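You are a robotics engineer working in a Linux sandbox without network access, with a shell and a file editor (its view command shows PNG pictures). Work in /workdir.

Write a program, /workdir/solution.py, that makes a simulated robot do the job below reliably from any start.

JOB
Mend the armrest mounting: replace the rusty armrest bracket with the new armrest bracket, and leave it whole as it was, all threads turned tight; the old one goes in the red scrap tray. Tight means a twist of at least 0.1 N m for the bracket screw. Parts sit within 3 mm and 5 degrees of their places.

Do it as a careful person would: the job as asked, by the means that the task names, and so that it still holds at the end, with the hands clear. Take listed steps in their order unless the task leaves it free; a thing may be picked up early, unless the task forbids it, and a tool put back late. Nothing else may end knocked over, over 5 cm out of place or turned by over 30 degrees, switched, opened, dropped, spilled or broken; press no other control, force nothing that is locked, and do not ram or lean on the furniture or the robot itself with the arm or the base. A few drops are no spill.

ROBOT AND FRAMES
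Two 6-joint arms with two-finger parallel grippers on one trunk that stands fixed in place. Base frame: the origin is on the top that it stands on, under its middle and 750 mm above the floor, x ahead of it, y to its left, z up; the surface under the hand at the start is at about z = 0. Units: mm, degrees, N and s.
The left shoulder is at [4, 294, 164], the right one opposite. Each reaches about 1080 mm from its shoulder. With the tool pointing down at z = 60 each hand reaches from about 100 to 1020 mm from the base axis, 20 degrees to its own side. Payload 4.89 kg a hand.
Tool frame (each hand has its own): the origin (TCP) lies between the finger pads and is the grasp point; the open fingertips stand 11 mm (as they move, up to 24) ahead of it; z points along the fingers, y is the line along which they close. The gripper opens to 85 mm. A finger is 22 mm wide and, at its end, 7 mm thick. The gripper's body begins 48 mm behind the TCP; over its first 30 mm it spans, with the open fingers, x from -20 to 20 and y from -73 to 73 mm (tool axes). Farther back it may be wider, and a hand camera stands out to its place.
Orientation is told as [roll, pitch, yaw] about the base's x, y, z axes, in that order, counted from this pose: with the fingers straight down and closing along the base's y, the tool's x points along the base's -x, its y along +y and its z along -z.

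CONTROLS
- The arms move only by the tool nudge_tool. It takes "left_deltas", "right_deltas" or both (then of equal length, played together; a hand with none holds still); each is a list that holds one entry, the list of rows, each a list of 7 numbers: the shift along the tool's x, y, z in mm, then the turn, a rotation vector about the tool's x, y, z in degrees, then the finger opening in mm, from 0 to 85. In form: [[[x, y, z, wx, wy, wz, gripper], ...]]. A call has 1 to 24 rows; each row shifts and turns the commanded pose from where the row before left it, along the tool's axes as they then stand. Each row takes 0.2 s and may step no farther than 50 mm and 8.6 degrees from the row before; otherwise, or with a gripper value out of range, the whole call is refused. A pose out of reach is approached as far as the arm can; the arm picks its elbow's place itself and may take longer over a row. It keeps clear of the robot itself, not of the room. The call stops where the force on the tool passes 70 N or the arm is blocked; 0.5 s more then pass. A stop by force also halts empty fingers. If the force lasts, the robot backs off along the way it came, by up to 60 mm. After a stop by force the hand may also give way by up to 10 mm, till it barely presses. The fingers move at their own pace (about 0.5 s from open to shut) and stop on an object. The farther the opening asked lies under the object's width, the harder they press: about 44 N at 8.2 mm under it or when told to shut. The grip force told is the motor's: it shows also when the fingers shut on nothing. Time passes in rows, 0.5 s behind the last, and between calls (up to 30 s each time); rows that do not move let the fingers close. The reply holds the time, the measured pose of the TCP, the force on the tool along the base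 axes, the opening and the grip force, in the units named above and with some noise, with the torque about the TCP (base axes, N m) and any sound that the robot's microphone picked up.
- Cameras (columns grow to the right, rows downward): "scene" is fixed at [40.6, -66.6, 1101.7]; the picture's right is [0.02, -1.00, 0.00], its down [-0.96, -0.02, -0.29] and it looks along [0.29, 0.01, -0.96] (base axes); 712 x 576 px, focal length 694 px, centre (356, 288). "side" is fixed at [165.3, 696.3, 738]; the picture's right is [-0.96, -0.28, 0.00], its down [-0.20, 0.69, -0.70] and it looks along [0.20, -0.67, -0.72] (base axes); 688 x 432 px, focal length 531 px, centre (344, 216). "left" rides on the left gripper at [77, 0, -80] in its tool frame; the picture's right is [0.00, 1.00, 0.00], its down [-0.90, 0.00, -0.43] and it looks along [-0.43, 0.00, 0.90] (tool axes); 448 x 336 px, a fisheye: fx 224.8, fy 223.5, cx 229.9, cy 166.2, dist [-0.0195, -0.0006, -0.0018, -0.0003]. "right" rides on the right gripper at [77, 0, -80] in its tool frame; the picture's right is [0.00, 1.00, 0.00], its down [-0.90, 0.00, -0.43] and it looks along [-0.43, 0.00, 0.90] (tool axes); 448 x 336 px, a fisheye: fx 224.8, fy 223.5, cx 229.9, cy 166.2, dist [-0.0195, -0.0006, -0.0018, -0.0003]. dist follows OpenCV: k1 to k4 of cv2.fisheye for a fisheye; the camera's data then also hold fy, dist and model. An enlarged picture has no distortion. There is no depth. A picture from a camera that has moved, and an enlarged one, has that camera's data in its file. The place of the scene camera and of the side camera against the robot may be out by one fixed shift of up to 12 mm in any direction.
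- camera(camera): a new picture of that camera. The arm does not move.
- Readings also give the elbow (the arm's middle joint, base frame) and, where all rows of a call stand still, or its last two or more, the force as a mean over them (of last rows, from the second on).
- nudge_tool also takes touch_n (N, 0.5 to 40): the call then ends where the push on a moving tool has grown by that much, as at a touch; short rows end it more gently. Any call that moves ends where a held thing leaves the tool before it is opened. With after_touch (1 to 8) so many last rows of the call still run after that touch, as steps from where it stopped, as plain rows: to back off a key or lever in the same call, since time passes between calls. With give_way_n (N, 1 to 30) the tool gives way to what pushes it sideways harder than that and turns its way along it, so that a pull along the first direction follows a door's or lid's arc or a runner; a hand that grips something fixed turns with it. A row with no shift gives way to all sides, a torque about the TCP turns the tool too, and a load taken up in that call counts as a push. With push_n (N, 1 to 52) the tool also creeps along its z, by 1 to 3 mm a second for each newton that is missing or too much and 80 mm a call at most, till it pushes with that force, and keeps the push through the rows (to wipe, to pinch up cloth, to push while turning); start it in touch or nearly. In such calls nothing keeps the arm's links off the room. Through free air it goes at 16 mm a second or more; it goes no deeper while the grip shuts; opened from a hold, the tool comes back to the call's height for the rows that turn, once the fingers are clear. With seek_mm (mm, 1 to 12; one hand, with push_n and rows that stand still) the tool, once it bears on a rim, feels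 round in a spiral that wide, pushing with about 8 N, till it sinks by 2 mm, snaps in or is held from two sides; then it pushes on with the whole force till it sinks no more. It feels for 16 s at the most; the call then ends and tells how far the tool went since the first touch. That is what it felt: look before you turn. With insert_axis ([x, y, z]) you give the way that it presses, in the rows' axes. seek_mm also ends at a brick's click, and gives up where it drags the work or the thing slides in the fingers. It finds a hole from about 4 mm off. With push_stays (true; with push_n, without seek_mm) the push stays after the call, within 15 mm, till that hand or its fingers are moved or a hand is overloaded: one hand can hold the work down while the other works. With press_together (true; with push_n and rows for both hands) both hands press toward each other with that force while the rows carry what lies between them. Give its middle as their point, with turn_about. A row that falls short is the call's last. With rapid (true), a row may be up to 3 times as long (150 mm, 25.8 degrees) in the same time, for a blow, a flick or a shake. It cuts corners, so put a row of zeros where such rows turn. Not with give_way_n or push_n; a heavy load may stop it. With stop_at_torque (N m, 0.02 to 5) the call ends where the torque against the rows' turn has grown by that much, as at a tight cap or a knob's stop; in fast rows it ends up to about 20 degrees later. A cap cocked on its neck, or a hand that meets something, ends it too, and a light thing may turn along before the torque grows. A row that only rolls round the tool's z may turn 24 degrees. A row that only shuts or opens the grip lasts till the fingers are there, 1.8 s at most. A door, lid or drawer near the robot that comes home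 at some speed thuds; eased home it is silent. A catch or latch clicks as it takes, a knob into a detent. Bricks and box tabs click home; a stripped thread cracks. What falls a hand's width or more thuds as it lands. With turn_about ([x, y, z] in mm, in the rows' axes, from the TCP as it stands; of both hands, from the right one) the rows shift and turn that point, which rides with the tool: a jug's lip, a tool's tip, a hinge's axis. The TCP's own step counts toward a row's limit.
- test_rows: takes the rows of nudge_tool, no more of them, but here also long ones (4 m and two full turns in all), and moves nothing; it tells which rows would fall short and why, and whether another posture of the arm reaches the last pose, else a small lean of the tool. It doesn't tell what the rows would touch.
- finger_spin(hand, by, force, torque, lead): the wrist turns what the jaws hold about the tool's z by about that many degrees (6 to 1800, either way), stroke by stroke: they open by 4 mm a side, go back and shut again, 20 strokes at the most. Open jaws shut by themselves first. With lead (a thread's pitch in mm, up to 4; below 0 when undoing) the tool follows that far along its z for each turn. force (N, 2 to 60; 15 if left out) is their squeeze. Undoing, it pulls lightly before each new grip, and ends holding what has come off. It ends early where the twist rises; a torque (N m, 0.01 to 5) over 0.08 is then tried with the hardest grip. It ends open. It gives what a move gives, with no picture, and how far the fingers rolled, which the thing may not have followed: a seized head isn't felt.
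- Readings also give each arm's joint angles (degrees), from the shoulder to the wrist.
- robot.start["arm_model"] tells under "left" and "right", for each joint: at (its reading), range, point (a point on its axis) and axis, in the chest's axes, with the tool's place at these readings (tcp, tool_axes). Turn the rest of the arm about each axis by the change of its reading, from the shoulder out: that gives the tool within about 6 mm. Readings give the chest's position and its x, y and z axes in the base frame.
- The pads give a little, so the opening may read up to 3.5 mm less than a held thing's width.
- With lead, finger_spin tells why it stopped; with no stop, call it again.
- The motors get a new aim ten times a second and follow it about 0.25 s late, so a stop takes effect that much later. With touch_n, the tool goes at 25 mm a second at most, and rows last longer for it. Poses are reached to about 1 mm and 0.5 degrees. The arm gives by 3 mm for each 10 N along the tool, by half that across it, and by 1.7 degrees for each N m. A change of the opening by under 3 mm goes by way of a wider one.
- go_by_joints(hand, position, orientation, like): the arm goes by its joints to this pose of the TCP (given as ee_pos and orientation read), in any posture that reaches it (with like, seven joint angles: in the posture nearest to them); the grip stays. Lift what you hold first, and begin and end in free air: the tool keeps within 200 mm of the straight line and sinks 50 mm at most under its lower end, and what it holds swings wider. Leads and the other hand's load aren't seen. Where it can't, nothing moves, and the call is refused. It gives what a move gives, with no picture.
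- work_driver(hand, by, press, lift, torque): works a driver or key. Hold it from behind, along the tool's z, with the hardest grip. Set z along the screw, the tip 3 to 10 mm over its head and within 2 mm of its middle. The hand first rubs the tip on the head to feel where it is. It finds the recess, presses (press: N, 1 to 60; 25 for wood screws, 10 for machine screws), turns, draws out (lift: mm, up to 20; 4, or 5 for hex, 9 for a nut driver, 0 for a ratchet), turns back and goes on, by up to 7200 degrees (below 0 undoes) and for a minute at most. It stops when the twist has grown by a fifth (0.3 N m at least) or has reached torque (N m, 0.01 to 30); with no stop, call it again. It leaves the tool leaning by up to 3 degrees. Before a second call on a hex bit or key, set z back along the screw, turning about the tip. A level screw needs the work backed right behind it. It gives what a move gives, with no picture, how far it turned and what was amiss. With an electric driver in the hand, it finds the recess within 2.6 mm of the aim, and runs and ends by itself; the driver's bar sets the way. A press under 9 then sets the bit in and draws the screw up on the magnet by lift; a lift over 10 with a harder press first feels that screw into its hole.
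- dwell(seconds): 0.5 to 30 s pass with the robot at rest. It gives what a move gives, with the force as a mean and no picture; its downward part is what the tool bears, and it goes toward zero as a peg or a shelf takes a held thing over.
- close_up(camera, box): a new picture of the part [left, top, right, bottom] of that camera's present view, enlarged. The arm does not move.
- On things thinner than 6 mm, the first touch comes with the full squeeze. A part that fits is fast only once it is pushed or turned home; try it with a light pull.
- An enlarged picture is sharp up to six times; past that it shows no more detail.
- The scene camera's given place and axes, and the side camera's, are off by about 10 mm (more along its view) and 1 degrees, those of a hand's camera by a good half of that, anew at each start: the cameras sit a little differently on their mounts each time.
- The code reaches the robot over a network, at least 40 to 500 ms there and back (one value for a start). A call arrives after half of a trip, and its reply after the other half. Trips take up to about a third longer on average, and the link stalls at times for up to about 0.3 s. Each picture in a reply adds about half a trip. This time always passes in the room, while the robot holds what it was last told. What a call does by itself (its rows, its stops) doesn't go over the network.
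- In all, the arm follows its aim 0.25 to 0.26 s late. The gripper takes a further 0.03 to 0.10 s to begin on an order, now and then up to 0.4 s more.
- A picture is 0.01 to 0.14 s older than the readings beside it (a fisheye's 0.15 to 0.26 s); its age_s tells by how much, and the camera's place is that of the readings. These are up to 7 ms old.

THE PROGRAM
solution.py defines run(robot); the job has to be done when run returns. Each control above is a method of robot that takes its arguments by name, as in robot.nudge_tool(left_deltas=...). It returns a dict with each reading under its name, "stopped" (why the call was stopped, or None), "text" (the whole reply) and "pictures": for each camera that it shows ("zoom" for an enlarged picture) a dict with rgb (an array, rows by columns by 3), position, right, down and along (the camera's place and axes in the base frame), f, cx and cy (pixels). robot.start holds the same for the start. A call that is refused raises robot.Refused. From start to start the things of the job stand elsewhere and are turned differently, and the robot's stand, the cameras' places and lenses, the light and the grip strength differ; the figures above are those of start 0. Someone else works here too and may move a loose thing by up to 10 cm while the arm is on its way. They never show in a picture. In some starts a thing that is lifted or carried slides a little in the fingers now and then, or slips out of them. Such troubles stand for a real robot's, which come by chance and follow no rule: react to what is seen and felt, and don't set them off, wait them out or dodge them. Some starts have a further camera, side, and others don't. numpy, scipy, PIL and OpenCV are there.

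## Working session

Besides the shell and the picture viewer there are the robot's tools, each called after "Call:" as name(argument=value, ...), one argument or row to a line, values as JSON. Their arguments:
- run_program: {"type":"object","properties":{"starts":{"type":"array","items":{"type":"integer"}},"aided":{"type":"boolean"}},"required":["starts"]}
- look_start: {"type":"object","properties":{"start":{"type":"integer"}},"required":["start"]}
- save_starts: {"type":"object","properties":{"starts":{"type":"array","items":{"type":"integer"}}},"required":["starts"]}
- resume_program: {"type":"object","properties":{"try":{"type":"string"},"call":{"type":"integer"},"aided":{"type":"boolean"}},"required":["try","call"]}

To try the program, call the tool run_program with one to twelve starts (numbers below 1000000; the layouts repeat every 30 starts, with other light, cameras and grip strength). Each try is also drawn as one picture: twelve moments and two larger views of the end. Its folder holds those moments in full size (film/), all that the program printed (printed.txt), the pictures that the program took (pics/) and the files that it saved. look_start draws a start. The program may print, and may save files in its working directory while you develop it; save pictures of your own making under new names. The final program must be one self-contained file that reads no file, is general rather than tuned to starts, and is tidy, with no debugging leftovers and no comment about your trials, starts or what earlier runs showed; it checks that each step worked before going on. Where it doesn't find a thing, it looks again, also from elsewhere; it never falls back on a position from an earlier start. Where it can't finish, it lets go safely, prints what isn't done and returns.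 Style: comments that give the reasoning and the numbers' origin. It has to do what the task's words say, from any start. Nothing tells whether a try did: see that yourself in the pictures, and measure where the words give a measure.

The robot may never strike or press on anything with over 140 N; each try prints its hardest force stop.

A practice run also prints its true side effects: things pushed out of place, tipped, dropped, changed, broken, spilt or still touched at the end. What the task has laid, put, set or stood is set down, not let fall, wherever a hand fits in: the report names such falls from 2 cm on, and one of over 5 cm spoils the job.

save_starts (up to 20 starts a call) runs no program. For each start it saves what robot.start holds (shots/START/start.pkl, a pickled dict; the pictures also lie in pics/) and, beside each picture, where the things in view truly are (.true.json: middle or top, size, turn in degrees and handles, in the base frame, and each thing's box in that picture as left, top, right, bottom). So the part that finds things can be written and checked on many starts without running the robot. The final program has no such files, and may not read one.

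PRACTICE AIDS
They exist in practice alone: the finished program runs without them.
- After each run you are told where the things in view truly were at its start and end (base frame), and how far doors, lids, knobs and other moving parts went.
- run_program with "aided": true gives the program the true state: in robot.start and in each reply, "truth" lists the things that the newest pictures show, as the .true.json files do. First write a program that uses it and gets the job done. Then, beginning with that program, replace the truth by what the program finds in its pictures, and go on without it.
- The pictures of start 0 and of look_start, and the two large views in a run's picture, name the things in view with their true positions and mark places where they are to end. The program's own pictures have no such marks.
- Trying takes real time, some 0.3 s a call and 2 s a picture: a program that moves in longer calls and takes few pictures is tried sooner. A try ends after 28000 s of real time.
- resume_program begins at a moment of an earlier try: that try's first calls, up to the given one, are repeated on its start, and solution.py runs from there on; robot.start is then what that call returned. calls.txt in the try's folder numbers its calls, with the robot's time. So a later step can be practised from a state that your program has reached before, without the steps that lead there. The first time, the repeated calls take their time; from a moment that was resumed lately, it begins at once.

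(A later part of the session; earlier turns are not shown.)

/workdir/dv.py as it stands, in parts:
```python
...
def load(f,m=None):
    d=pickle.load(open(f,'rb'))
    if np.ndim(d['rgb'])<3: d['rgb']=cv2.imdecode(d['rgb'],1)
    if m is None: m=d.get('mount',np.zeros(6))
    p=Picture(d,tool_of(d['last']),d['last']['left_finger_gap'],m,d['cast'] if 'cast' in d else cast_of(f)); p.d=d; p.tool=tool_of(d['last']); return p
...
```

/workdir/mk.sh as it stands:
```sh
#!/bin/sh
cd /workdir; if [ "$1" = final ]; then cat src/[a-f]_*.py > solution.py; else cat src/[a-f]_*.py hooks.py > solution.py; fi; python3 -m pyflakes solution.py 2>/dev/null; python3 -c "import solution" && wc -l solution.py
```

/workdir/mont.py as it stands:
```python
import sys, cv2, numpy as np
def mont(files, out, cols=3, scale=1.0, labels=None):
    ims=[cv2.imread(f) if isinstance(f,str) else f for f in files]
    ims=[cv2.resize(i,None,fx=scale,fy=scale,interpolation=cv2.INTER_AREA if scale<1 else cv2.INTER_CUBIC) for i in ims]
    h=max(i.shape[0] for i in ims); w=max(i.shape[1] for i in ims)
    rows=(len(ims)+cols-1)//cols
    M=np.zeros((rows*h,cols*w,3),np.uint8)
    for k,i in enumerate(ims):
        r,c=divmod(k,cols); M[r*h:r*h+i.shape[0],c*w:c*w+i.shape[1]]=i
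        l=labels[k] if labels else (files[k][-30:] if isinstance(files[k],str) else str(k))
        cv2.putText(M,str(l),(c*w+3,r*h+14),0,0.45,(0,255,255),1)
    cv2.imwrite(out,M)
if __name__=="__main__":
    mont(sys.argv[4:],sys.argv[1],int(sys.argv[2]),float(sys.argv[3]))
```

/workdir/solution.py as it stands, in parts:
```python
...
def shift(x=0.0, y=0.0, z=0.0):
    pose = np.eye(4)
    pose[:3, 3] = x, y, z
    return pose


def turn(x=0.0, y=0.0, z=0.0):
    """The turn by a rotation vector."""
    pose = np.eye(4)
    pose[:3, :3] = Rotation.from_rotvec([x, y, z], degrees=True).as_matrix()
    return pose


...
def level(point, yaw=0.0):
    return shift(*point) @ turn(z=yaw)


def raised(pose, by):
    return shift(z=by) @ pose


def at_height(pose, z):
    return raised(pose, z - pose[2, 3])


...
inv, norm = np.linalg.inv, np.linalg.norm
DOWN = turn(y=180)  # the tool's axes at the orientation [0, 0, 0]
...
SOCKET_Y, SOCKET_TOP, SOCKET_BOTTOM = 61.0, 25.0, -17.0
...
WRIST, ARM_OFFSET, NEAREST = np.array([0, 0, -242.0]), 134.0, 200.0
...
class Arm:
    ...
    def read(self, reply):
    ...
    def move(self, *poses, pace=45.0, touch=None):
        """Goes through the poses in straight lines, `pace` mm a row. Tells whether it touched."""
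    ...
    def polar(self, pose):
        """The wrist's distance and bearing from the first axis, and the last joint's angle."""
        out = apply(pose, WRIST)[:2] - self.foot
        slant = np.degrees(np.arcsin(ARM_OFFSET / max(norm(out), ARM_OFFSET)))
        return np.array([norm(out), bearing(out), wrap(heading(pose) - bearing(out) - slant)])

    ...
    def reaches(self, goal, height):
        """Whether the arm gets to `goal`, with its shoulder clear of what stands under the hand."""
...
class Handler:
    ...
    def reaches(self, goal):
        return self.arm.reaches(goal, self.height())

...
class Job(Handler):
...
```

```bash
cd /workdir; python3 - <<'E'
from dv import *
M=pickle.load(open('runs/054_start222/moves.pkl','rb'))
print([(m[8],round(m[4][2,3]),m[9][2]) for m in M if m[8]>349])
print([(m[8],round(m[4][2,3]),m[9][2]) for m in M if 55<m[8]<115 and m[0]=='left'])
E
cat > x13.py <<'E'

def run(robot):
    import pickle
    L = pickle.loads(LAY); job = Job(robot); arm = job.arm; arm.move(at_height(arm.aim, 300))
    for k, l in sorted(L.items()):
        c = l['armrest bracket']
        if c is None or norm(np.array(c[:2]) - arm.foot) > 300: continue
        pose = level(c[:3], c[3] + 90) @ shift(0, -25, -4); out = []
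        for yaw in (0, 180):
            for a in (0, 10, 15, 20, 25, 30):
                g = pose @ shift(0, SOCKET_Y, 27) @ turn(y=a) @ turn(z=yaw) @ DOWN
                out.append('n' if arm.polar(g)[0] < NEAREST else 'Y' if arm.reaches(g, 150) and arm.reaches(raised(g, 45), 150) else '-')
            out.append(' ')
        c = l['red scrap tray']; o2 = []
        if c:
            tray = level([c[0], c[1], 25], c[3] + 90)
            for a in (0, 4, 8, 12, 16, 20):
                g = tray @ turn(y=a) @ turn(z=180) @ shift(0, 36, 22) @ DOWN
                o2.append('n' if arm.polar(g)[0] < NEAREST else 'Y' if arm.reaches(g, 150) else '-')
        print(k, l['armrest bracket'][:2], ''.join(out), c and c[:2], ''.join(o2))
E
./mk.sh final; python3 -c "
print('LAY =',repr(open('/workdir/layouts.pkl','rb').read()))" >> solution.py; cat x13.py >> solution.py; python3 - <<'E'
import pickle,numpy as np
L=pickle.load(open('/workdir/layouts.pkl','rb'))
for k,l in sorted(L.items()):
    t,d=l['red scrap tray'],l['electric cross screwdriver']; print(k,t and t[:2],d and d[:2],end=' | ')
E
```

```text
[(351.4, 118, -3.2), (353.4, 114, -5.2), (354.1, 112, -3.4), (355.2, 111, -4.5), (356.0, 114, -4.5), (356.8, 114, -4.5), (358.1, 113, -2.6), (358.9, 115, -5.4), (359.6, 116, -7.0), (361.2, 115, -7.1), (362.0, 116, -8.7), (362.9, 117, -10.7), (364.5, 117, -7.8), (365.2, 117, -10.4), (366.2, 119, -13.2), (367.5, 118, -7.6), (368.2, 120, -10.7), (369.2, 122, -10.3), (370.5, 118, -7.7), (371.3, 120, -9.4), (372.5, 121, -11.3), (374.4, 119, -9.9), (375.2, 120, -10.6), (376.6, 147, -17.1), (377.6, 150, -14.6)]
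[(55.3, 184, -0.2), (57.0, 145, 0.0), (58.3, 132, -0.5), (59.7, 112, 0.1), (61.1, 101, 1.3), (62.2, 102, 0.1), (63.8, 116, -1.5), (65.0, 132, -1.6), (67.1, 109, -0.3), (68.5, 106, -1.8), (69.3, 104, -1.4), (71.0, 101, 1.1), (71.9, 100, 0.5), (73.5, 142, -0.1), (78.9, 272, -0.4), (81.9, 239, -0.1), (83.4, 217, -0.2), (84.8, 207, 0.3), (86.3, 207, 1.4), (87.8, 222, -3.1), (91.2, 413, -3.6), (96.6, 428, -4.5), (97.6, 430, -3.1), (108.7, 306, -2.9), (110.5, 293, -3.9), (112.2, 287, -3.8), (113.1, 282, -3.2)]
1615 solution.py
0 (243.0, 256.0) (263.0, 429.0) | 1 (333.0, 404.0) (339.0, 538.0) | 2 (353.0, 395.0) (278.0, 539.0) | 3 None (280.0, 446.0) | 4 (349.0, 358.0) (340.0, 546.0) | 5 (359.0, 264.0) None | 6 (329.0, 334.0) (238.0, 490.0) | 7 (345.0, 410.0) (343.0, 551.0) | 8 None None | 9 (359.0, 397.0) (350.0, 525.0) | 10 (256.0, 260.0) (317.0, 445.0) | 11 None None | 12 (327.0, 393.0) (241.0, 532.0) | 13 (273.0, 246.0) (262.0, 362.0) | 14 (282.0, 284.0) (209.0, 472.0) | 15 (294.0, 383.0) (260.0, 562.0) | 16 (260.0, 388.0) (297.0, 543.0) | 17 (354.0, 284.0) (359.0, 416.0) | 18 (264.0, 271.0) (275.0, 417.0) | 19 (287.0, 278.0) None | 20 (293.0, 342.0) None | 21 (339.0, 405.0) (323.0, 557.0) | 22 (362.0, 369.0) (270.0, 521.0) | 23 (312.0, 333.0) (278.0, 482.0) | 24 (323.0, 373.0) (263.0, 538.0) | 25 None (307.0, 475.0) | 26 None (320.0, 528.0) | 27 (256.0, 392.0) None | 28 (311.0, 278.0) (265.0, 439.0) | 29 (321.0, 340.0) (331.0, 484.0) | 
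```

Call:
run_program(
  starts=[0],
  aided=true,
)

```text
start 0: the program ran to its end; ended at 33 s after 328 calls; force stops 0; side effects: none; picture: runs/055_start0/film.png
truly, at the start (base frame, mm): armrest bracket middle [304.0, 89.0, 37.0], turned -105.0 degrees; armrest bracket middle [405.0, -430.0, 79.0], turned 90.0 degrees; screw cover middle [405.0, -95.0, 84.0], turned -90.0 degrees; screw cover middle [405.0, -405.0, 84.0], turned -90.0 degrees; rusty armrest bracket middle [405.0, -70.0, 79.0], turned -90.0 degrees; scrap top [243.0, 256.0, 4.0], turned -90.0 degrees; typist seat middle [405.0, -250.0, 43.0], turned -90.0 degrees; seat leaflet middle [628.0, 211.0, 133.0], turned -91.0 degrees; screw block middle [465.0, 90.0, 6.0], turned -90.0 degrees; bracket rest middle [304.0, 89.0, 14.0], turned -105.0 degrees; electric cross screwdriver middle [263.0, 429.0, 159.0], turned 15.0 degrees; cross screwdriver middle [344.0, 450.0, 101.0], turned 15.0 degrees; red scrap tray middle [243.0, 256.0, 13.0], turned -90.0 degrees
truly, at the end (base frame, mm): armrest bracket middle [304.0, 89.0, 37.0], turned -105.0 degrees; armrest bracket middle [405.0, -430.0, 79.0], turned 90.0 degrees; screw cover middle [405.0, -95.0, 84.0], turned -90.0 degrees; screw cover middle [405.0, -405.0, 84.0], turned -90.0 degrees; rusty armrest bracket middle [405.0, -70.0, 79.0], turned -90.0 degrees; scrap top [243.0, 256.0, 4.0], turned -90.0 degrees; seat leaflet middle [628.0, 211.0, 133.0], turned -91.0 degrees; screw block middle [465.0, 90.0, 6.0], turned -90.0 degrees; typist seat middle [405.0, -250.0, 43.0], turned -90.0 degrees; bracket rest middle [304.0, 89.0, 14.0], turned -105.0 degrees; red scrap tray middle [243.0, 256.0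, 13.0], turned -90.0 degrees; electric cross screwdriver middle [263.0, 429.0, 159.0], turned 15.0 degrees; cross screwdriver middle [344.0, 450.0, 101.0], turned 15.0 degrees; way bar (green end pushed in: it drives in; red: o middle [262.0, 433.0, 108.0], slid to -5.0 (shut -5.0, open 5.0)
truly, parts that move: way bar (green end pushed in: it drives in; red: o slides from -5 (shut) to 5 (open) mm: -5 at the start, -5 to -5 on the way, -5 at the end
1 (264.0, 203.0) YYYYYY YYYYYY  (333.0, 404.0) YYYYYY
2 (219.0, 197.0) YYYYYY YYYYYY  (353.0, 395.0) YYYYYY
7 (271.0, 208.0) YYYYYY YY----  (345.0, 410.0) YYYYYY
9 (207.0, 192.0) YYYYYY YYYYYY  (359.0, 397.0) YYYYYY
12 (246.0, 204.0) YYYYYY YYYYYY  (327.0, 393.0) YYYYYY
15 (185.0, 214.0) --YYYY -YYYYY  (294.0, 383.0) YYYYYY
16 (153.0, 222.0) n----- n-----  (260.0, 388.0) -YYYYY
21 (243.0, 194.0) YYYYYY YYYYYY  (339.0, 405.0) YYYYYY
24 (197.0, 177.0) YYYYYY YYYYYY  (323.0, 373.0) ------
25 (169.0, 172.0) YYYYYY YYYYYY  None 
26 (195.0, 158.0) YYYYYY YYYYYY  None 
27 (233.0, 224.0) YYYYYY YYYYYY  (256.0, 392.0) --YYYY
```

```bash
cd /workdir; cat mk.sh; wc -l src/*.py; cat src/a_geo.py src/b_shapes.py
```

```text
#!/bin/sh
cd /workdir; if [ "$1" = final ]; then cat src/[a-f]_*.py > solution.py; else cat src/[a-f]_*.py hooks.py > solution.py; fi; python3 -m pyflakes solution.py 2>/dev/null; python3 -c "import solution" && wc -l solution.py
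  103 src/a_geo.py
  192 src/b_shapes.py
  285 src/c_eye.py
  165 src/d_arm.py
  272 src/e_handler.py
  598 src/f_job.py
 1615 total
"""Replace the rusty armrest bracket of a seat by the new one.

Order of work: cover off, screws undone with the electric driver and stood in
their block, rusty bracket into the red tray, new bracket onto the pins, screws
in and driven tight, cover on.

The left hand does the work; the right one only pushes the driver's bar across.
Every place comes from the left hand's camera: a thing is found by its outline
and colours, then its edge model is fitted to the picture. The same fit tells
how a thing sits in the fingers, so a slide there is allowed for. Lengths are in
mm, angles in degrees, poses are 4 x 4 matrices in the base frame.
"""
from functools import cache
from itertools import product

import cv2
import numpy as np
from scipy.optimize import least_squares
from scipy.spatial import ConvexHull
from scipy.spatial.transform import Rotation


class Trouble(Exception):
    """A step did not go as it should; it may be begun again with a new look."""


class Unfinished(Exception):
    """A step has failed too often, and the job cannot go on."""


# --------------------------------------------------------------------- poses

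def shift(x=0.0, y=0.0, z=0.0):
    pose = np.eye(4)
    pose[:3, 3] = x, y, z
    return pose


def turn(x=0.0, y=0.0, z=0.0):
    """The turn by a rotation vector."""
    pose = np.eye(4)
    pose[:3, :3] = Rotation.from_rotvec([x, y, z], degrees=True).as_matrix()
    return pose


def step(six):
    """A shift and a rotation vector, as in a row of nudge_tool, as a pose."""
    return shift(*six[:3]) @ turn(*six[3:])


def between(first, second):
    """The step that leads from one pose to another, in the axes of the first."""
    change = inv(first) @ second
    return np.r_[change[:3, 3], Rotation.from_matrix(change[:3, :3]).as_rotvec(degrees=True)]


def apply(pose, points):
    return np.asarray(points, float) @ pose[:3, :3].T + pose[:3, 3]


def unit(vectors):
    return vectors / (norm(vectors, axis=-1, keepdims=True) + 1e-12)


def wrap(angle):
    return (angle + 180.0) % 360.0 - 180.0


def heading(pose):
    """The turn about the vertical, read from the y axis (a hand's closing line)."""
    return np.degrees(np.arctan2(-pose[0, 1], pose[1, 1]))


def lean(pose):
    """The angle between a thing's z axis and the vertical."""
    return np.degrees(np.arccos(np.clip(pose[2, 2], -1, 1)))


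def level(point, yaw=0.0):
    return shift(*point) @ turn(z=yaw)


def raised(pose, by):
    return shift(z=by) @ pose


def at_height(pose, z):
    return raised(pose, z - pose[2, 3])


def crossing(lines):
    """The point nearest to some lines (each a point and a unit direction), and by how much they miss it."""
    across = [np.eye(3) - np.outer(way, way) for _, way in lines]
    place = np.linalg.solve(sum(across), sum(a @ point for a, (point, _) in zip(across, lines)))
    return place, max(norm(np.cross(place - point, way)) for point, way in lines)


def bearing(vector):
    return np.degrees(np.arctan2(vector[1], vector[0]))


inv, norm = np.linalg.inv, np.linalg.norm
DOWN = turn(y=180)  # the tool's axes at the orientation [0, 0, 0]


# -------------------------------------------------------------------- shapes

class Solid:
    """A convex body, given by its corners."""

    def __init__(self, corners):
        self.hull = ConvexHull(corners)
        self.planes = np.unique(self.hull.equations.round(6), axis=0)

    def hides(self, points, eye):
        """For which points the line of sight to the eye passes through this body."""
        sight = eye - points
        height = (points + 0.3 * unit(sight)) @ self.planes[:, :3].T + self.planes[:, 3]
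        rate = sight @ self.planes[:, :3].T + 1e-9
        enters = np.where(rate < 0, -height / rate, 0).max(axis=-1)
        leaves = np.where(rate > 0, -height / rate, 1).min(axis=-1)
        return np.maximum(enters, 0) < np.minimum(leaves, 1)

    def holds(self, points, margin):
        """Which points lie in this body or within `margin` of its faces."""
        return np.all(points @ self.planes[:, :3].T + self.planes[:, 3] < margin, axis=1)

    def edges(self):
        """The two ends of each edge and the normals of the two faces that meet in it."""
        hull = self.hull
        for face, neighbours in enumerate(hull.neighbors):
            for corner, other in enumerate(neighbours):
                normals = hull.equations[[face, other], :3]
                if other > face and normals[0] @ normals[1] < 0.9999:
                    yield (*hull.points[np.delete(hull.simplices[face], corner)], *normals)


class Shape:
    """What a camera can see of a thing.

    solids: its convex parts. marks: closed lines on its faces (holes, print), each
    with the face's normal. patches: points, and the colour that they show from above.
    spacing: the distance between its edge points, which also sets how finely it is searched for.
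    tolerance: how far its real edges may lie from these.
    """

    def __init__(self, solids, marks=(), patches=(), spacing=3.0, tolerance=0.4):
        self.solids, self.patches, self.spacing, self.tolerance = solids, patches, spacing, tolerance
        lines = [(*edge, owner) for owner, solid in enumerate(solids) for edge in solid.edges()]
        lines += [(a, b, normal, normal, -1) for loop, normal in marks for a, b in sides(loop)]
        samples = [(point, unit(b - a), front, back, owner, length / spacing)
                   for a, b, front, back, owner in lines for point, length in spread(a, b, spacing)]
        self.points, self.tangents, self.front, self.back, self.owner, lengths = map(np.array, zip(*samples))
        # Two faces that meet at under 50 degrees show no line, except as an outline.
        self.sharp = (np.sum(self.front * self.back, axis=1) < 0.64) | (self.owner < 0)
        # Marks are flat, so neither shade nor a side face shifts them: they count more.
        self.weights = lengths * np.where(self.owner < 0, 3.0, 1.0)

    def visible(self, eye):
        """The indices of the edge points that an eye (in the shape's frame) sees as edges."""
        sight = unit(eye - self.points)
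        front, back = np.sum(sight * self.front, axis=1), np.sum(sight * self.back, axis=1)
        index = np.flatnonzero((front * back < 0) | (self.sharp & (np.minimum(front, back) > 0.1)))
        for owner, solid in enumerate(self.solids):
            index = index[(self.owner[index] == owner) | ~solid.hides(self.points[index], eye)]
        return index


def sides(loop):
    return zip(loop, np.roll(loop, -1, axis=0))


def spread(a, b, spacing):
    """Points along a line, each with the length that it stands for."""
    count = max(1, round(norm(b - a) / spacing))
    return [(a + (b - a) * (k + 0.5) / count, norm(b - a) / count) for k in range(count)]


def circle(radius, x=0.0, y=0.0, z=0.0, corners=24):
    angles = np.arange(corners) * 2 * np.pi / corners
    return np.column_stack([radius * np.cos(angles), radius * np.sin(angles), 0 * angles]) + [x, y, z]


def oblong(half_x, half_y, y=0.0, z=0.0, rounding=0.0):
    quarters = circle(rounding, corners=12)
    loop = []
    for k, (sx, sy) in enumerate(((1, 1), (-1, 1), (-1, -1), (1, -1))):
        arc = quarters[np.arange(3 * k, 3 * k + 4) % 12] if rounding else quarters[:1]
        loop.append(arc + [sx * (half_x - rounding), y + sy * (half_y - rounding), z])
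    return np.vstack(loop)


def box(xs, ys, zs):
    return Solid([(x, y, z) for x in xs for y in ys for z in zs])


def turned(profile, x=0.0):
    """A round body from (radius, z) pairs."""
    return Solid(np.vstack([circle(radius, x, 0, z) for radius, z in profile]))


def dots(xs, ys, z):
    return np.array([(x, y, z) for x in xs for y in ys], float)


def fingertip(gap):
    """How far the fingertips stand ahead of the TCP; they swing on links 57 mm long."""
    return 24.3 - 57 + np.sqrt(57 ** 2 - (gap / 2 - 5.5) ** 2)


def gripper_solids(gap):
    """The parts of the gripper that can get in its own camera's way, in the tool frame."""
    tip, inner = fingertip(gap), gap / 2
    solids = [box((-38, 38), (-45, 45), (-120, -55))]
    for side in (-1, 1):
        solids.append(box((-11.5, 11.5), (side * (inner + 0.6), side * (inner + 15)), (tip - 40, tip + 0.5)))
        knuckle = dots((-20, 20), (side * (inner + 8), side * (inner + 34)), tip - 34)
        solids.append(Solid(np.vstack([knuckle, dots((-21, 21), (side * 4, side * 70), -70)])))
    return solids


@cache
def hand_points(gap):
    """Points on the edges of the gripper and of its camera's housing, in the tool frame."""
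    return Shape(gripper_solids(gap) + [box((55, 100), (-25, 25), (-110, -60))], spacing=5).points


# Colours, as ranges of red/green and of blue/green that hold under any light.
GREY = ((0.85, 1.12), (0.88, 1.3))
WOOD = ((1.08, 1.45), (0.55, 0.85))
RUST = ((1.3, 2.6), (0.6, 1.1))
RED = ((1.9, 20.0), (0.7, 1.5))
GREEN = ((0.02, 0.6), (0.2, 0.9))
YELLOW = ((1.1, 1.7), (0.01, 0.4))
BRASS = ((0.95, 1.3), (0.3, 0.85))

# The parts' sizes, measured in calibrated close pictures. A bracket's frame lies
# in its middle hole on top of the plate, x along the holes, y toward the socket.
# The "mount" is the frame of a bracket that sits on the seat. The cover's frame
# lies in its open underside, that of any other thing in the middle of its top.
UP = np.array([0.0, 0.0, 1.0])
SCREW_HOLES, PIN_HOLES, BLOCK_HOLES = (-66.0, 0.0, 66.0), (-33.0, 33.0), (-34.0, 0.0, 34.0)
PLATE, PIN_TOP, COVER_HEIGHT, BLOCK_HEIGHT, BLOCK_BORE = 5.0, 11.0, 17.0, 12.0, 7.5
SCREW_LENGTH, HEAD_HEIGHT, THREAD = 15.0, 4.0, 6.5  # THREAD: how far a screw turns in
SOCKET_Y, SOCKET_TOP, SOCKET_BOTTOM = 61.0, 25.0, -17.0
DRIVER_LENGTH, BAR_DEPTH, STAND_BORE = 220.0, 118.0, 64.0
# Heights over the table.
MOUNT_Z, SEAT_Z, REST_Z, TRAY_Z, TRAY_FLOOR, DRIVER_Z, STAND_Z = 75.0, 70.0, 33.0, 25.0, 4.0, 226.0, 70.0
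# On a flat top a bracket lies on its plate's far edge and its socket: 12 mm in 72.
LYING = shift(z=8.9) @ turn(x=9.5)

BRACKET_SOLIDS = [box((-88, 88), (-24, 24), (-PLATE, 0)), box((-24, 24), (24, 48), (-PLATE, 0)),
                  box((-24, 24), (48, 74), (SOCKET_BOTTOM, SOCKET_TOP))]


def bracket(colour):
    return Shape(BRACKET_SOLIDS, marks=[(circle(3.9, x), UP) for x in SCREW_HOLES + PIN_HOLES],
                 patches=[(dots(range(-70, 71, 20), (-19, 19), 0), colour),
                          (dots((-15, 0, 15), (30, 38), 0), colour)])


def driver():
    """A yellow body with a black cross on top and a black pad on two sides, its nose and its shaft."""
    rings = [(5.5 * (1 - np.sin(a)), 5.5 * (1 - np.cos(a))) for a in np.radians([0, 30, 60, 85])]
    body = Solid(np.vstack([oblong(20.7 - inset, 20.7 - inset, z=z, rounding=5.51 - inset)
                            for inset, depth in rings for z in (0.3 - depth, depth - 108.3)]))
    cross = np.vstack([apply(turn(z=90 * k), [(5, -1, 0.4), (5, 1, 0.4), (1, 1, 0.4)]) for k in range(4)])
    pad = np.array([(21.1, 12.85, -30), (21.1, -12.85, -30), (21.1, -12.85, -102), (21.1, 12.85, -102)])
    return Shape([body, turned([(14, -108), (14, -124), (5, -134)]), turned([(3.2, -134), (3.2, -208)])],
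                 marks=[(cross, UP)] + [(pad * [side, 1, 1], np.array([side, 0, 0])) for side in (-1, 1)],
                 patches=[(dots((-12, 12), (-12, 12), 0), YELLOW)])


NEW, RUSTY, DRIVER = bracket(GREY), bracket(RUST), driver()
COVER = Shape([box((-84, 84), (-16, 16), (0, COVER_HEIGHT))],
              patches=[(dots(range(-70, 71, 20), (-8, 8), COVER_HEIGHT), GREY)])
COVERED = Shape(BRACKET_SOLIDS + COVER.solids, patches=COVER.patches + RUSTY.patches[1:])
# The bare seat shows its two pins, and three threaded inserts in patches of bare wood.
BARE = Shape([turned([(3, -PLATE), (3, PIN_TOP - 1.5), (1.8, PIN_TOP)], x) for x in PIN_HOLES],
             marks=[(circle(radius, x, z=-PLATE), UP) for x in SCREW_HOLES for radius in (3.6, 5.1)], spacing=2,
             patches=[(np.vstack([circle(8, x, z=-PLATE, corners=4) for x in SCREW_HOLES]), WOOD),
                      (dots((-45, -22, 22, 45), (-8, 8), -PLATE), GREY)])
# The seat, in the mount's frame; its side bulges.
SEAT = Shape([Solid(np.vstack([oblong(180 - inset, 200 - inset, -155, z, rounding=90 - inset)
                               for z, inset in ((-PLATE, 10), (-18, 0), (-50, 0), (-MOUNT_Z, 14))]))], spacing=50)
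BLOCK = Shape([box((-50, 50), (-16, 16), (-BLOCK_HEIGHT, 0))], marks=[(circle(3.9, x), UP) for x in BLOCK_HOLES],
              patches=[(dots((-44, -17, 17, 44), (-9, 9), 0), WOOD)])
TRAY = Shape([Solid(np.vstack([oblong(110, 70, rounding=12), oblong(105, 65, z=-TRAY_Z, rounding=8)]))],
             patches=[(dots((-90, -45, 0, 45, 90), (-50, 0, 50), -12), RED)], spacing=6, tolerance=1.0)
# The stand's frame lies in the electric driver's hole.
STAND = Shape([box((-53, 137), (-35, 35), (-STAND_Z, 0))], marks=[(circle(5.3), UP)], spacing=4,
              patches=[(dots((-40, -20, 20), (-22, 0, 22), 0), WOOD)])
SCREW = Shape([turned([(4.27, 0), (5.5, -1.3), (5.5, -HEAD_HEIGHT)]),
               turned([(2.95, -HEAD_HEIGHT), (2.95, 1.6 - SCREW_LENGTH), (1.6, -SCREW_LENGTH)])],
              marks=[(circle(4.27), UP)], patches=[(circle(3.8, corners=8), BRASS)], spacing=0.45, tolerance=0.15)
```

```bash
cd /workdir; cat src/d_arm.py src/e_handler.py
```

```text
# -------------------------------------------------------------------- moving

# From the arm's model: the wrist lies 242 mm behind the TCP, in a plane 134 mm beside
# the first axis. With the wrist under 200 mm from that axis the shoulder swings in under it.
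WRIST, ARM_OFFSET, NEAREST = np.array([0, 0, -242.0]), 134.0, 200.0


def ceiling(distance):
    """How high the TCP gets with the wrist this far out: the shoulder's height, 790 mm of arm, a level link."""
    return 164 + np.sqrt(max(790 ** 2 - (distance - 110) ** 2, 0)) + WRIST[2]


class Arm:
    """One arm: its readings, and its moves as rows of nudge_tool."""

    def __init__(self, robot, side):
        self.robot, self.side = robot, side
        self.foot = np.array(robot.start['arm_model'][side]['point'][0][:2])  # the upright first axis
        self.sound = ''  # the last thing heard
        self.read(robot.start)
        self.aim = self.pose  # the commanded pose, from which rows count
        self.opening = min(85.0, self.gap)

    def read(self, reply):
        self.pose = shift(*reply[self.side + '_ee_pos'])
        self.pose[:3, :3] = Rotation.from_euler('xyz', reply[self.side + '_orientation'], degrees=True).as_matrix()
        self.pose = self.pose @ DOWN
        self.gap = reply[self.side + '_finger_gap']
        self.force, self.torque = reply[self.side + '_wrist_force'], reply[self.side + '_ft_torque']
        self.roll = reply[self.side + '_joint angles'][6]
        self.sound = next((line for line in reply['text'].splitlines() if line.startswith('heard')), self.sound)

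    def rows(self, poses):
        return [[*map(float, between(a, b)), float(self.opening)] for a, b in zip([self.aim] + poses, poses)]

    def nudge(self, poses, **options):
        """Plays one row to each pose. Tells whether a touch ended it; a stop not asked for is a Trouble."""
        try:
            reply = self.robot.nudge_tool(**{self.side + '_deltas': [self.rows(poses)]}, **options)
        except self.robot.Refused as refusal:
            raise Trouble(f'a move was refused: {refusal}') from None
        self.read(reply)
        stop = reply['stopped'] or ''
        touched = 'as much as was asked' in stop
        # The hand scatters by half a millimetre round its aim, so a small miss is believed only in part.
        miss = self.pose[:3, 3] - poses[-1][:3, 3]
        self.aim = shift(*(-0.65 * miss if norm(miss) < 1.5 and not stop else 0 * miss)) @ self.pose
        if stop and not touched and 'seek_mm' not in options:
            raise Trouble(stop)
        return touched

    def move(self, *poses, pace=45.0, touch=None):
        """Goes through the poses in straight lines, `pace` mm a row. Tells whether it touched."""
        path = []
        for start, end in zip((self.aim,) + poses, poses):
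            change = between(start, end)
            count = int(max(norm(change[:3]) / pace, norm(change[3:]) / 7.5)) + 1
            path += [start @ step(change * (k + 1) / count) for k in range(count)]
        if pace > 10:
            path.append(path[-1])  # time to come to rest
        # A further call begins with the last one's end again, since the hand may have lagged behind it.
        for first in range(0, max(len(path) - 1, 1), 23):
            if self.nudge(path[first:first + 24], **({'touch_n': touch} if touch else {})):
                return True
        # A long move may end up to 2 % of its length off, and a short one makes that up.
        if 5 < norm(between(self.pose, poses[-1])) < 20 and not touch:
            self.nudge([poses[-1]] * 2)
        if norm(between(self.pose, poses[-1])) > 8:
            raise Trouble('the hand has not got to where it was sent')
        return False

    def rise(self, by, pace=10.0):
        self.move(raised(self.aim, by), pace=pace)

    def bring(self, point, goal, **options):
        """Shifts the hand, without turning it, so that a point of the tool frame comes to `goal`."""
        return self.move(shift(*(goal - apply(self.aim, point))) @ self.aim, **options)

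    def fingers(self, opening):
        self.opening = opening
        self.nudge([self.aim])

    def polar(self, pose):
        """The wrist's distance and bearing from the first axis, and the last joint's angle."""
        out = apply(pose, WRIST)[:2] - self.foot
        slant = np.degrees(np.arcsin(ARM_OFFSET / max(norm(out), ARM_OFFSET)))
        return np.array([norm(out), bearing(out), wrap(heading(pose) - bearing(out) - slant)])

    def wrist_line(self, pose):
        """Points along the level housing, 39 mm in radius, that joins the forearm to the wrist."""
        across = apply(turn(z=heading(pose) - self.polar(pose)[2]), [0, 1, 0])
        joint = apply(pose, WRIST) + 100 * unit(np.cross(across, pose[:3, 2]))
        return joint + np.outer(np.linspace(0, ARM_OFFSET + 20, 8), across)

    def route(self, goal, height):
        """Poses that lead to `goal`: up, round the arm's foot at that height or more, and down.

        The hand turns the way that keeps the last joint within its range.
        """
        start, end = self.polar(self.aim), self.polar(goal)
        start[2] = self.roll + wrap(start[2] - self.roll)
        tilts = [turn(z=-heading(pose)) @ shift(*-pose[:3, 3]) @ pose for pose in (self.aim, goal)]
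        top = max(self.aim[2, 3], goal[2, 3])
        count = int(max(abs(end[1] - start[1]) / 20, abs(end[2] - start[2]) / 60)) + 1
        poses = []
        for share in np.linspace(0, 1, count + 1):
            distance, angle, roll = start + share * (end - start)
            slant = np.degrees(np.arcsin(ARM_OFFSET / max(distance, ARM_OFFSET)))
            pose = turn(z=roll + angle + slant) @ tilts[0] @ step(share * between(*tilts))
            wrist = self.foot + apply(turn(z=angle), [distance, 0, 0])[:2]
            poses.append(shift(*(wrist - apply(pose, WRIST)[:2]), max(height, min(top, ceiling(distance)))) @ pose)
        return poses + [goal]

    def reaches(self, goal, height):
        """Whether the arm gets to `goal`, with its shoulder clear of what stands under the hand."""
        if self.polar(goal)[0] < NEAREST:
            return False
        try:
            reply = self.robot.test_rows(**{self.side + '_deltas': [self.rows(self.route(goal, height))]})
        except self.robot.Refused:
            return False
        return 'every row is in reach' in reply['text']


class Camera:
    """A hand's camera."""

    def __init__(self, arm):
        self.arm, self.lens = arm, arm.robot.start['pictures'][arm.side]
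        self.offset = inv(arm.pose) @ told_pose(self.lens)
        self.mount = np.zeros(6)
        # The darker pixels of the picture's lower third are the gripper. In neutral light its red/green is 1.04
        # and its blue/green 0.95, and brighter things take on four fifths of the cast that it shows.
        lower = self.lens['rgb'][-110:-15, 60:-60].reshape(-1, 3).astype(float)
        gripper = lower[np.argsort(lower.sum(axis=1))][len(lower) // 10:len(lower) * 4 // 9]
        self.cast = 0.8 * (hue(gripper.mean(axis=0)) - np.log([1.04, 0.95]))

    def pose(self):
        return self.arm.pose @ self.offset @ step(self.mount)

    def take(self, points, margin=0.0):
        """An enlarged picture of these points and `margin` mm round them."""
        lens = self.lens
        local = apply(inv(self.pose()), np.atleast_2d(points))
        angle = np.arctan2(norm(local[:, :2], axis=1), local[:, 2])[:, None]
        pixels = unit(local[:, :2]) * lens['f'] * angle * (1 + lens['dist'][0] * angle ** 2) + [lens['cx'], lens['cy']]
        extra = lens['f'] * np.arctan(margin / norm(local, axis=1))[:, None]
        size = np.array(lens['rgb'].shape[1::-1]) - 1
        low, high = np.clip([(pixels - extra).min(axis=0), (pixels + extra).max(axis=0)], 0, size)
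        # A box of 76 pixels is the sixfold enlargement; past 330 the picture's rim is drawn out.
        half = np.clip((high - low) / 2, 38, [170, 165])
        middle = np.clip((low + high) / 2, half, size - half)
        corners = [int(c) for c in np.r_[middle - half, middle + half]]
        reply = self.arm.robot.close_up(camera=self.arm.side, box=corners)
        return Picture(reply['pictures']['zoom'], self.arm.pose, self.arm.gap, self.mount, self.cast)

    def vantage(self, point, distance, yaw=0.0, slant=20.0, pitch=0.0):
        """The hand pose from which the point is seen `slant` degrees from the hand's axis.

        25 degrees is the picture's middle; the fingertips begin at about 33.
        """
        sight = apply(turn(y=-slant), [0, 0, distance])
        return level(point, yaw) @ turn(y=-pitch) @ DOWN @ shift(*-(self.offset[:3, 3] + sight))


# ------------------------------------------------- finding, taking, setting down

class Thing:
    """A thing of the job and its last known pose.

    rests: the heights and tilts at which it may lie. yaws: its headings that look different.
    """

    def __init__(self, name, shape, rests, yaws=(-180, 180)):
        self.name, self.shape, self.yaws = name, shape, yaws
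        self.rests = [shift(z=rest) if np.isscalar(rest) else rest for rest in rests]
        self.pose = None

    def guesses(self, place):
        """Every way in which it may lie at a place, so finely turned that its ends are within 3 mm."""
        reach = norm(self.shape.points[:, :2], axis=1).max()
        return [level([*place, 0], yaw) @ rest for rest in self.rests
                for yaw in np.arange(*self.yaws, min(6, np.degrees(6 / reach)))]

    def lookouts(self):
        """The places over which to look for it: its last one, then ever farther off."""
        if self.pose is None:
            return LOOKOUTS
        last = self.pose[:2, 3]
        return [last] + sorted(LOOKOUTS, key=lambda place: norm(last - place))


# Places over which the camera looks round: the arm's half of the table, then its rim.
LOOKOUTS = ((330, 180), (330, -30), (285, 450), (460, 100), (200, 100), (460, 400), (460, -150), (250, -200))
# Where a load feels for its seat, round the place that was seen. The holes leave about 1.2 mm of play.
FEELERS = 1.5 * np.array([(0, 0, 0), (1, 0, 0), (-1, 0, 0), (0, 1, 0), (0, -1, 0), (2, 0, 0), (-2, 0, 0)])
SCREW_PLAY = 8  # how much wider than a screw the fingers open; in the block it has close neighbours


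class Handler:
    """The left arm with its camera."""

    def __init__(self, robot):
        self.arm = Arm(robot, 'left')
        self.camera = Camera(self.arm)
        self.load = None  # the thing in the fingers,
        self.grip = None  # its pose in the tool frame,
        self.width = 0.0  # and its width between them
        self.attempt = 0  # how often the present step has failed

    def screens(self):
        """Shapes and poses of things that hide parts of others."""
        return []

    def reaches(self, goal):
        return self.arm.reaches(goal, self.height())

    def height(self):
        """The TCP's height at which hand and load pass 12 mm over the highest part of the work."""
        depth = apply(self.grip, self.load.shape.points)[:, 2].max() if self.load else 0
        return MOUNT_Z + SOCKET_TOP + 12 + max(depth + 12, 28)

    def go(self, goal):
        if norm(goal[:2, 3] - self.arm.aim[:2, 3]) < 25 and norm(between(self.arm.aim, goal)[3:]) < 15:
            self.arm.move(goal, pace=20)
        else:
            self.arm.move(*self.arm.route(goal, self.height()), pace=30 if self.load else 45)

    def reachable(self, goals):
        """The first of these hand poses that the arm gets to."""
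        for goal in goals:
            if self.reaches(goal):
                return goal
        raise Trouble('it is out of reach')

    def look(self, points, margin):
        picture = self.camera.take(points, margin)
        for shape, pose in self.screens():
            picture.behind(shape, pose)
        return picture.behind(self.load.shape, self.arm.pose @ self.grip) if self.load else picture

    def free_view(self):
        """The slant of the middle of the view, between the picture's edge and the fingertips or their load."""
        return -6.0 if self.load else 8.0

    def wide_looks(self, places, radius=330):
        """Wide pictures from high over these places, or from as near as the arm gets."""
        for place in places:
            # Hand and load stay 300 mm up, over the drivers and the leaflet.
            over = self.camera.vantage([*place, 0], max(505, self.height() + 270), slant=self.free_view())
            for side in ((0, 0), (60, 0), (0, 60), (120, 0), (0, 120), (180, 0), (-60, 180)):
                if self.reaches(shift(*side) @ over):
                    self.go(shift(*side) @ over)
                    yield self.look([*place, 0], radius)
                    break

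    def sight(self, thing, picture):
        """The pose of a thing in the wide picture just taken, or None.

        The leaflet shows look-alikes, so a find counts only if most of it is in view and an enlarged
        picture bears it out.
        """
        depth = picture.eye[2] - thing.rests[0][2, 3]
        middle = picture.eye[:2] + [depth * np.tan(np.radians(self.free_view())), 0]
        found = []
        for pose, _ in search(thing.shape, picture, thing.guesses(middle), 0.6 * depth, 4, apart=True):
            found += search(thing.shape, picture, thing.guesses(pose[:2, 3]), 25, 1)
        for guess, score in sorted(found, key=lambda hit: -hit[1])[:3]:
            if score > 0.3 and np.mean(picture.sees(apply(guess, thing.shape.points))) > 0.75:
                pose = self.measure(thing, guess, 0.6)
                if pose is not None:
                    return pose
        return None

    def whereabouts(self, thing):
        """Poses at which to look for a thing: its last one, then what wide looks show, ever farther off."""
        if thing.pose is not None:
            yield thing.pose
        for picture in self.wide_looks(thing.lookouts()):
            pose = self.sight(thing, picture)
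            if pose is not None:
                yield pose

    def measure(self, thing, guess, least=0.5):
        """The thing's pose from an enlarged picture, or None if it is not within 16 mm of `guess`."""
        picture = self.look(apply(guess, thing.shape.points), 16)
        # A thing's known height tells its distance better than its size does, but only to a calibrated camera.
        loose = len(thing.rests) > 1
        doubt = [3, 3, 3 * loose if self.camera.mount.any() else 8, 3 * loose, 3 * loose, 3]
        return locate(thing.shape, picture, [guess @ turn(z=yaw) for yaw in (0, -2, 2, -4, 4, -6, 6)], 16, doubt, least)

    def find(self, thing, vantage):
        """Measures where a thing is now, from the hand pose that `vantage` gives for it."""
        for guess in self.whereabouts(thing):
            try:
                goal = vantage(guess)
            except Trouble:
                continue
            self.go(goal)
            pose = self.measure(thing, guess)
            if pose is not None:
                thing.pose = pose
                return pose
        raise Unfinished(f'the {thing.name} was not found within reach')

    def survey(self, thing, distance=200.0):
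        """Finds a thing from straight above."""
        def vantage(pose):
            return self.reachable(self.camera.vantage(pose[:3, 3], distance, 0, slant) for slant in (18, 5, -8))
        return self.find(thing, vantage)

    def pick(self, thing, grasps, width, hover):
        """Finds a thing, grips it by the first of `grasps` (in its frame) within reach, and lifts it."""
        def grasp(pose):
            return self.reachable(pose @ candidate for candidate in grasps)

        self.arm.opening = width + 20
        pose = self.find(thing, lambda guess: raised(grasp(guess), hover))
        self.seize(thing, grasp(pose), width)

    def seize(self, thing, grasp, width, opening=0.0):
        """Comes to a grasp along the fingers, feeling its way, and shuts them."""
        arm = self.arm
        stages = (30, 5, 12), (10, 5, 12), (0, 3, 8)  # how far off, mm a row, N
        if any(arm.move(grasp @ shift(z=-off), pace=pace, touch=force) for off, pace, force in stages):
            if between(arm.pose, grasp)[2] > 2:
                raise Trouble(f'the fingers met something on the way to the {thing.name}')
            arm.rise(0.8)  # fingertips that scrape as they shut would cock what they take
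        arm.fingers(opening)
        if not max(width - 4, opening + 1) < arm.gap < width + 7:
            raise Trouble(f'the fingers shut to {arm.gap:.0f} mm, not on the {thing.name}')
        # The fingers bring the thing into their middle and square to their pads.
        grip = inv(arm.pose) @ thing.pose
        self.load, self.grip, self.width = thing, shift(y=-grip[1, 3]) @ grip, max(width, arm.gap)

    def lift(self, by):
        """Draws the load straight up, at first gently, in case it is still fast."""
        if self.arm.move(raised(self.arm.aim, 15), pace=3, touch=25):
            raise Trouble(f'the {self.load.name} does not come free')
        self.arm.rise(by - 15, pace=15)

    def check_hold(self):
        """Notes it if the load has slipped out. Tells whether something is held."""
        if self.load and self.arm.gap < max(self.width - 5, self.arm.opening + 1):
            thing, fallen, self.load = self.load, self.arm.pose @ self.grip, None
            if norm(fallen[:2, 3] - thing.pose[:2, 3]) > 20:  # else it is back where it came from
                thing.pose = level([*fallen[:2, 3], 0], heading(fallen)) @ thing.rests[0]
        return self.load is not None

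    def inspect(self):
        """Measures how the load sits in the fingers."""
        name, tool = self.load.name, self.arm.pose
        if not self.check_hold():
            raise Trouble(f'the {name} has slipped out')
        pose = self.see_load(tool @ self.grip, tool @ shift(z=fingertip(self.width) - 4))
        if pose is None:
            raise Trouble(f'the {name} does not show in the fingers as it should')
        self.grip = inv(tool) @ pose

    def see_load(self, last, pads):
        """The load's pose. From its last one it can only have slid or swung between the pads."""
        swings = range(-44 if self.load.shape in (RUSTY, NEW) else -12, 17, 2)  # a bracket's plate may droop far
        guesses = [pads @ shift(z=slide) @ turn(y=swing) @ inv(pads) @ last
                   for slide in (0, 4, -4, 8, -8, 12) for swing in sorted(swings, key=abs)]
        picture = self.camera.take(apply(last, self.load.shape.points), 14)
        pose = locate(self.load.shape, picture, guesses, 12, [3] * 6)
        if pose is None:
            return None
        # Seen along its length, one edge may have taken the next for its own: finer fits from nearby swings undo that.
        return max((fit(self.load.shape, picture, pads @ turn(y=swing) @ inv(pads) @ pose, [3] * 6, (2, 3, 4, 4))
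                    for swing in (0, -1.5, 1.5, -3, 3)), key=lambda result: result[1])[0]

    def set_down(self, goal, entry, slack, point=(0, 0, 0), force=4.0):
        """Lowers the load to the pose `goal` by touch and lets go.

        entry: how far over the goal it can first meet something. slack: by how much it may stop short.
        point: the point of the load whose place matters most.
        """
        arm = self.arm
        self.go(raised(goal, entry + 12) @ inv(self.grip))
        self.inspect()
        arm.move(raised(goal, entry + 6) @ inv(self.grip), pace=5)
        held, place, short = apply(self.grip, point), apply(goal, point), entry
        for aside in FEELERS:
            short = self.lower(held, place + aside, short, slack, force)
            if short < slack:
                return self.release(goal)
            arm.rise(2.5, pace=3)
        raise Trouble(f'the {self.load.name} stopped {short:.1f} mm short of its place')

    def lower(self, held, place, entry, slack, force):
        """Lowers a point of the tool frame toward a place till it touches; tells how far over it that is.

        The hand strays in a long move, so it goes in short ones till the load is well past `entry`.
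        """
        height = entry + 3
        self.arm.bring(held, place + height * UP, pace=3)
        while height > -slack:
            fall = 7 if height > entry - 15 else 20
            height -= fall
            if self.arm.bring(held, place + height * UP, pace=fall / 5.9, touch=force):
                return apply(self.arm.pose, held)[2] - place[2]
        raise Trouble(f'the {self.load.name} met nothing where it was to go')

    def play(self):
        """How much wider than their load the fingers open."""
        return SCREW_PLAY if self.width < 20 else 14

    def release(self, pose):
        """Lets go of the load, which lies at `pose`, and rises till the fingertips are clear of it."""
        top = apply(pose, self.load.shape.points)[:, 2].max()
        self.load.pose, self.load = pose, None
        self.arm.fingers(self.width + self.play())
        self.arm.move(at_height(self.arm.aim, top + 55), pace=12)

    def persist(self, action, *arguments, tries=9):
        """Does a step, and begins it again after a trouble."""
        for self.attempt in range(tries):
            try:
                return action(*arguments)
            except Trouble as trouble:
                print('trouble:', trouble)
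                last = trouble
                self.back_off()
        raise Unfinished(last)

    def back_off(self):
        try:
            if self.check_hold():
                self.arm.rise(30)
            else:
                self.arm.fingers(max(self.arm.gap, self.width + self.play()))
                self.arm.move(self.arm.aim @ shift(z=-60), pace=10)
        except Trouble:
            self.check_hold()
```

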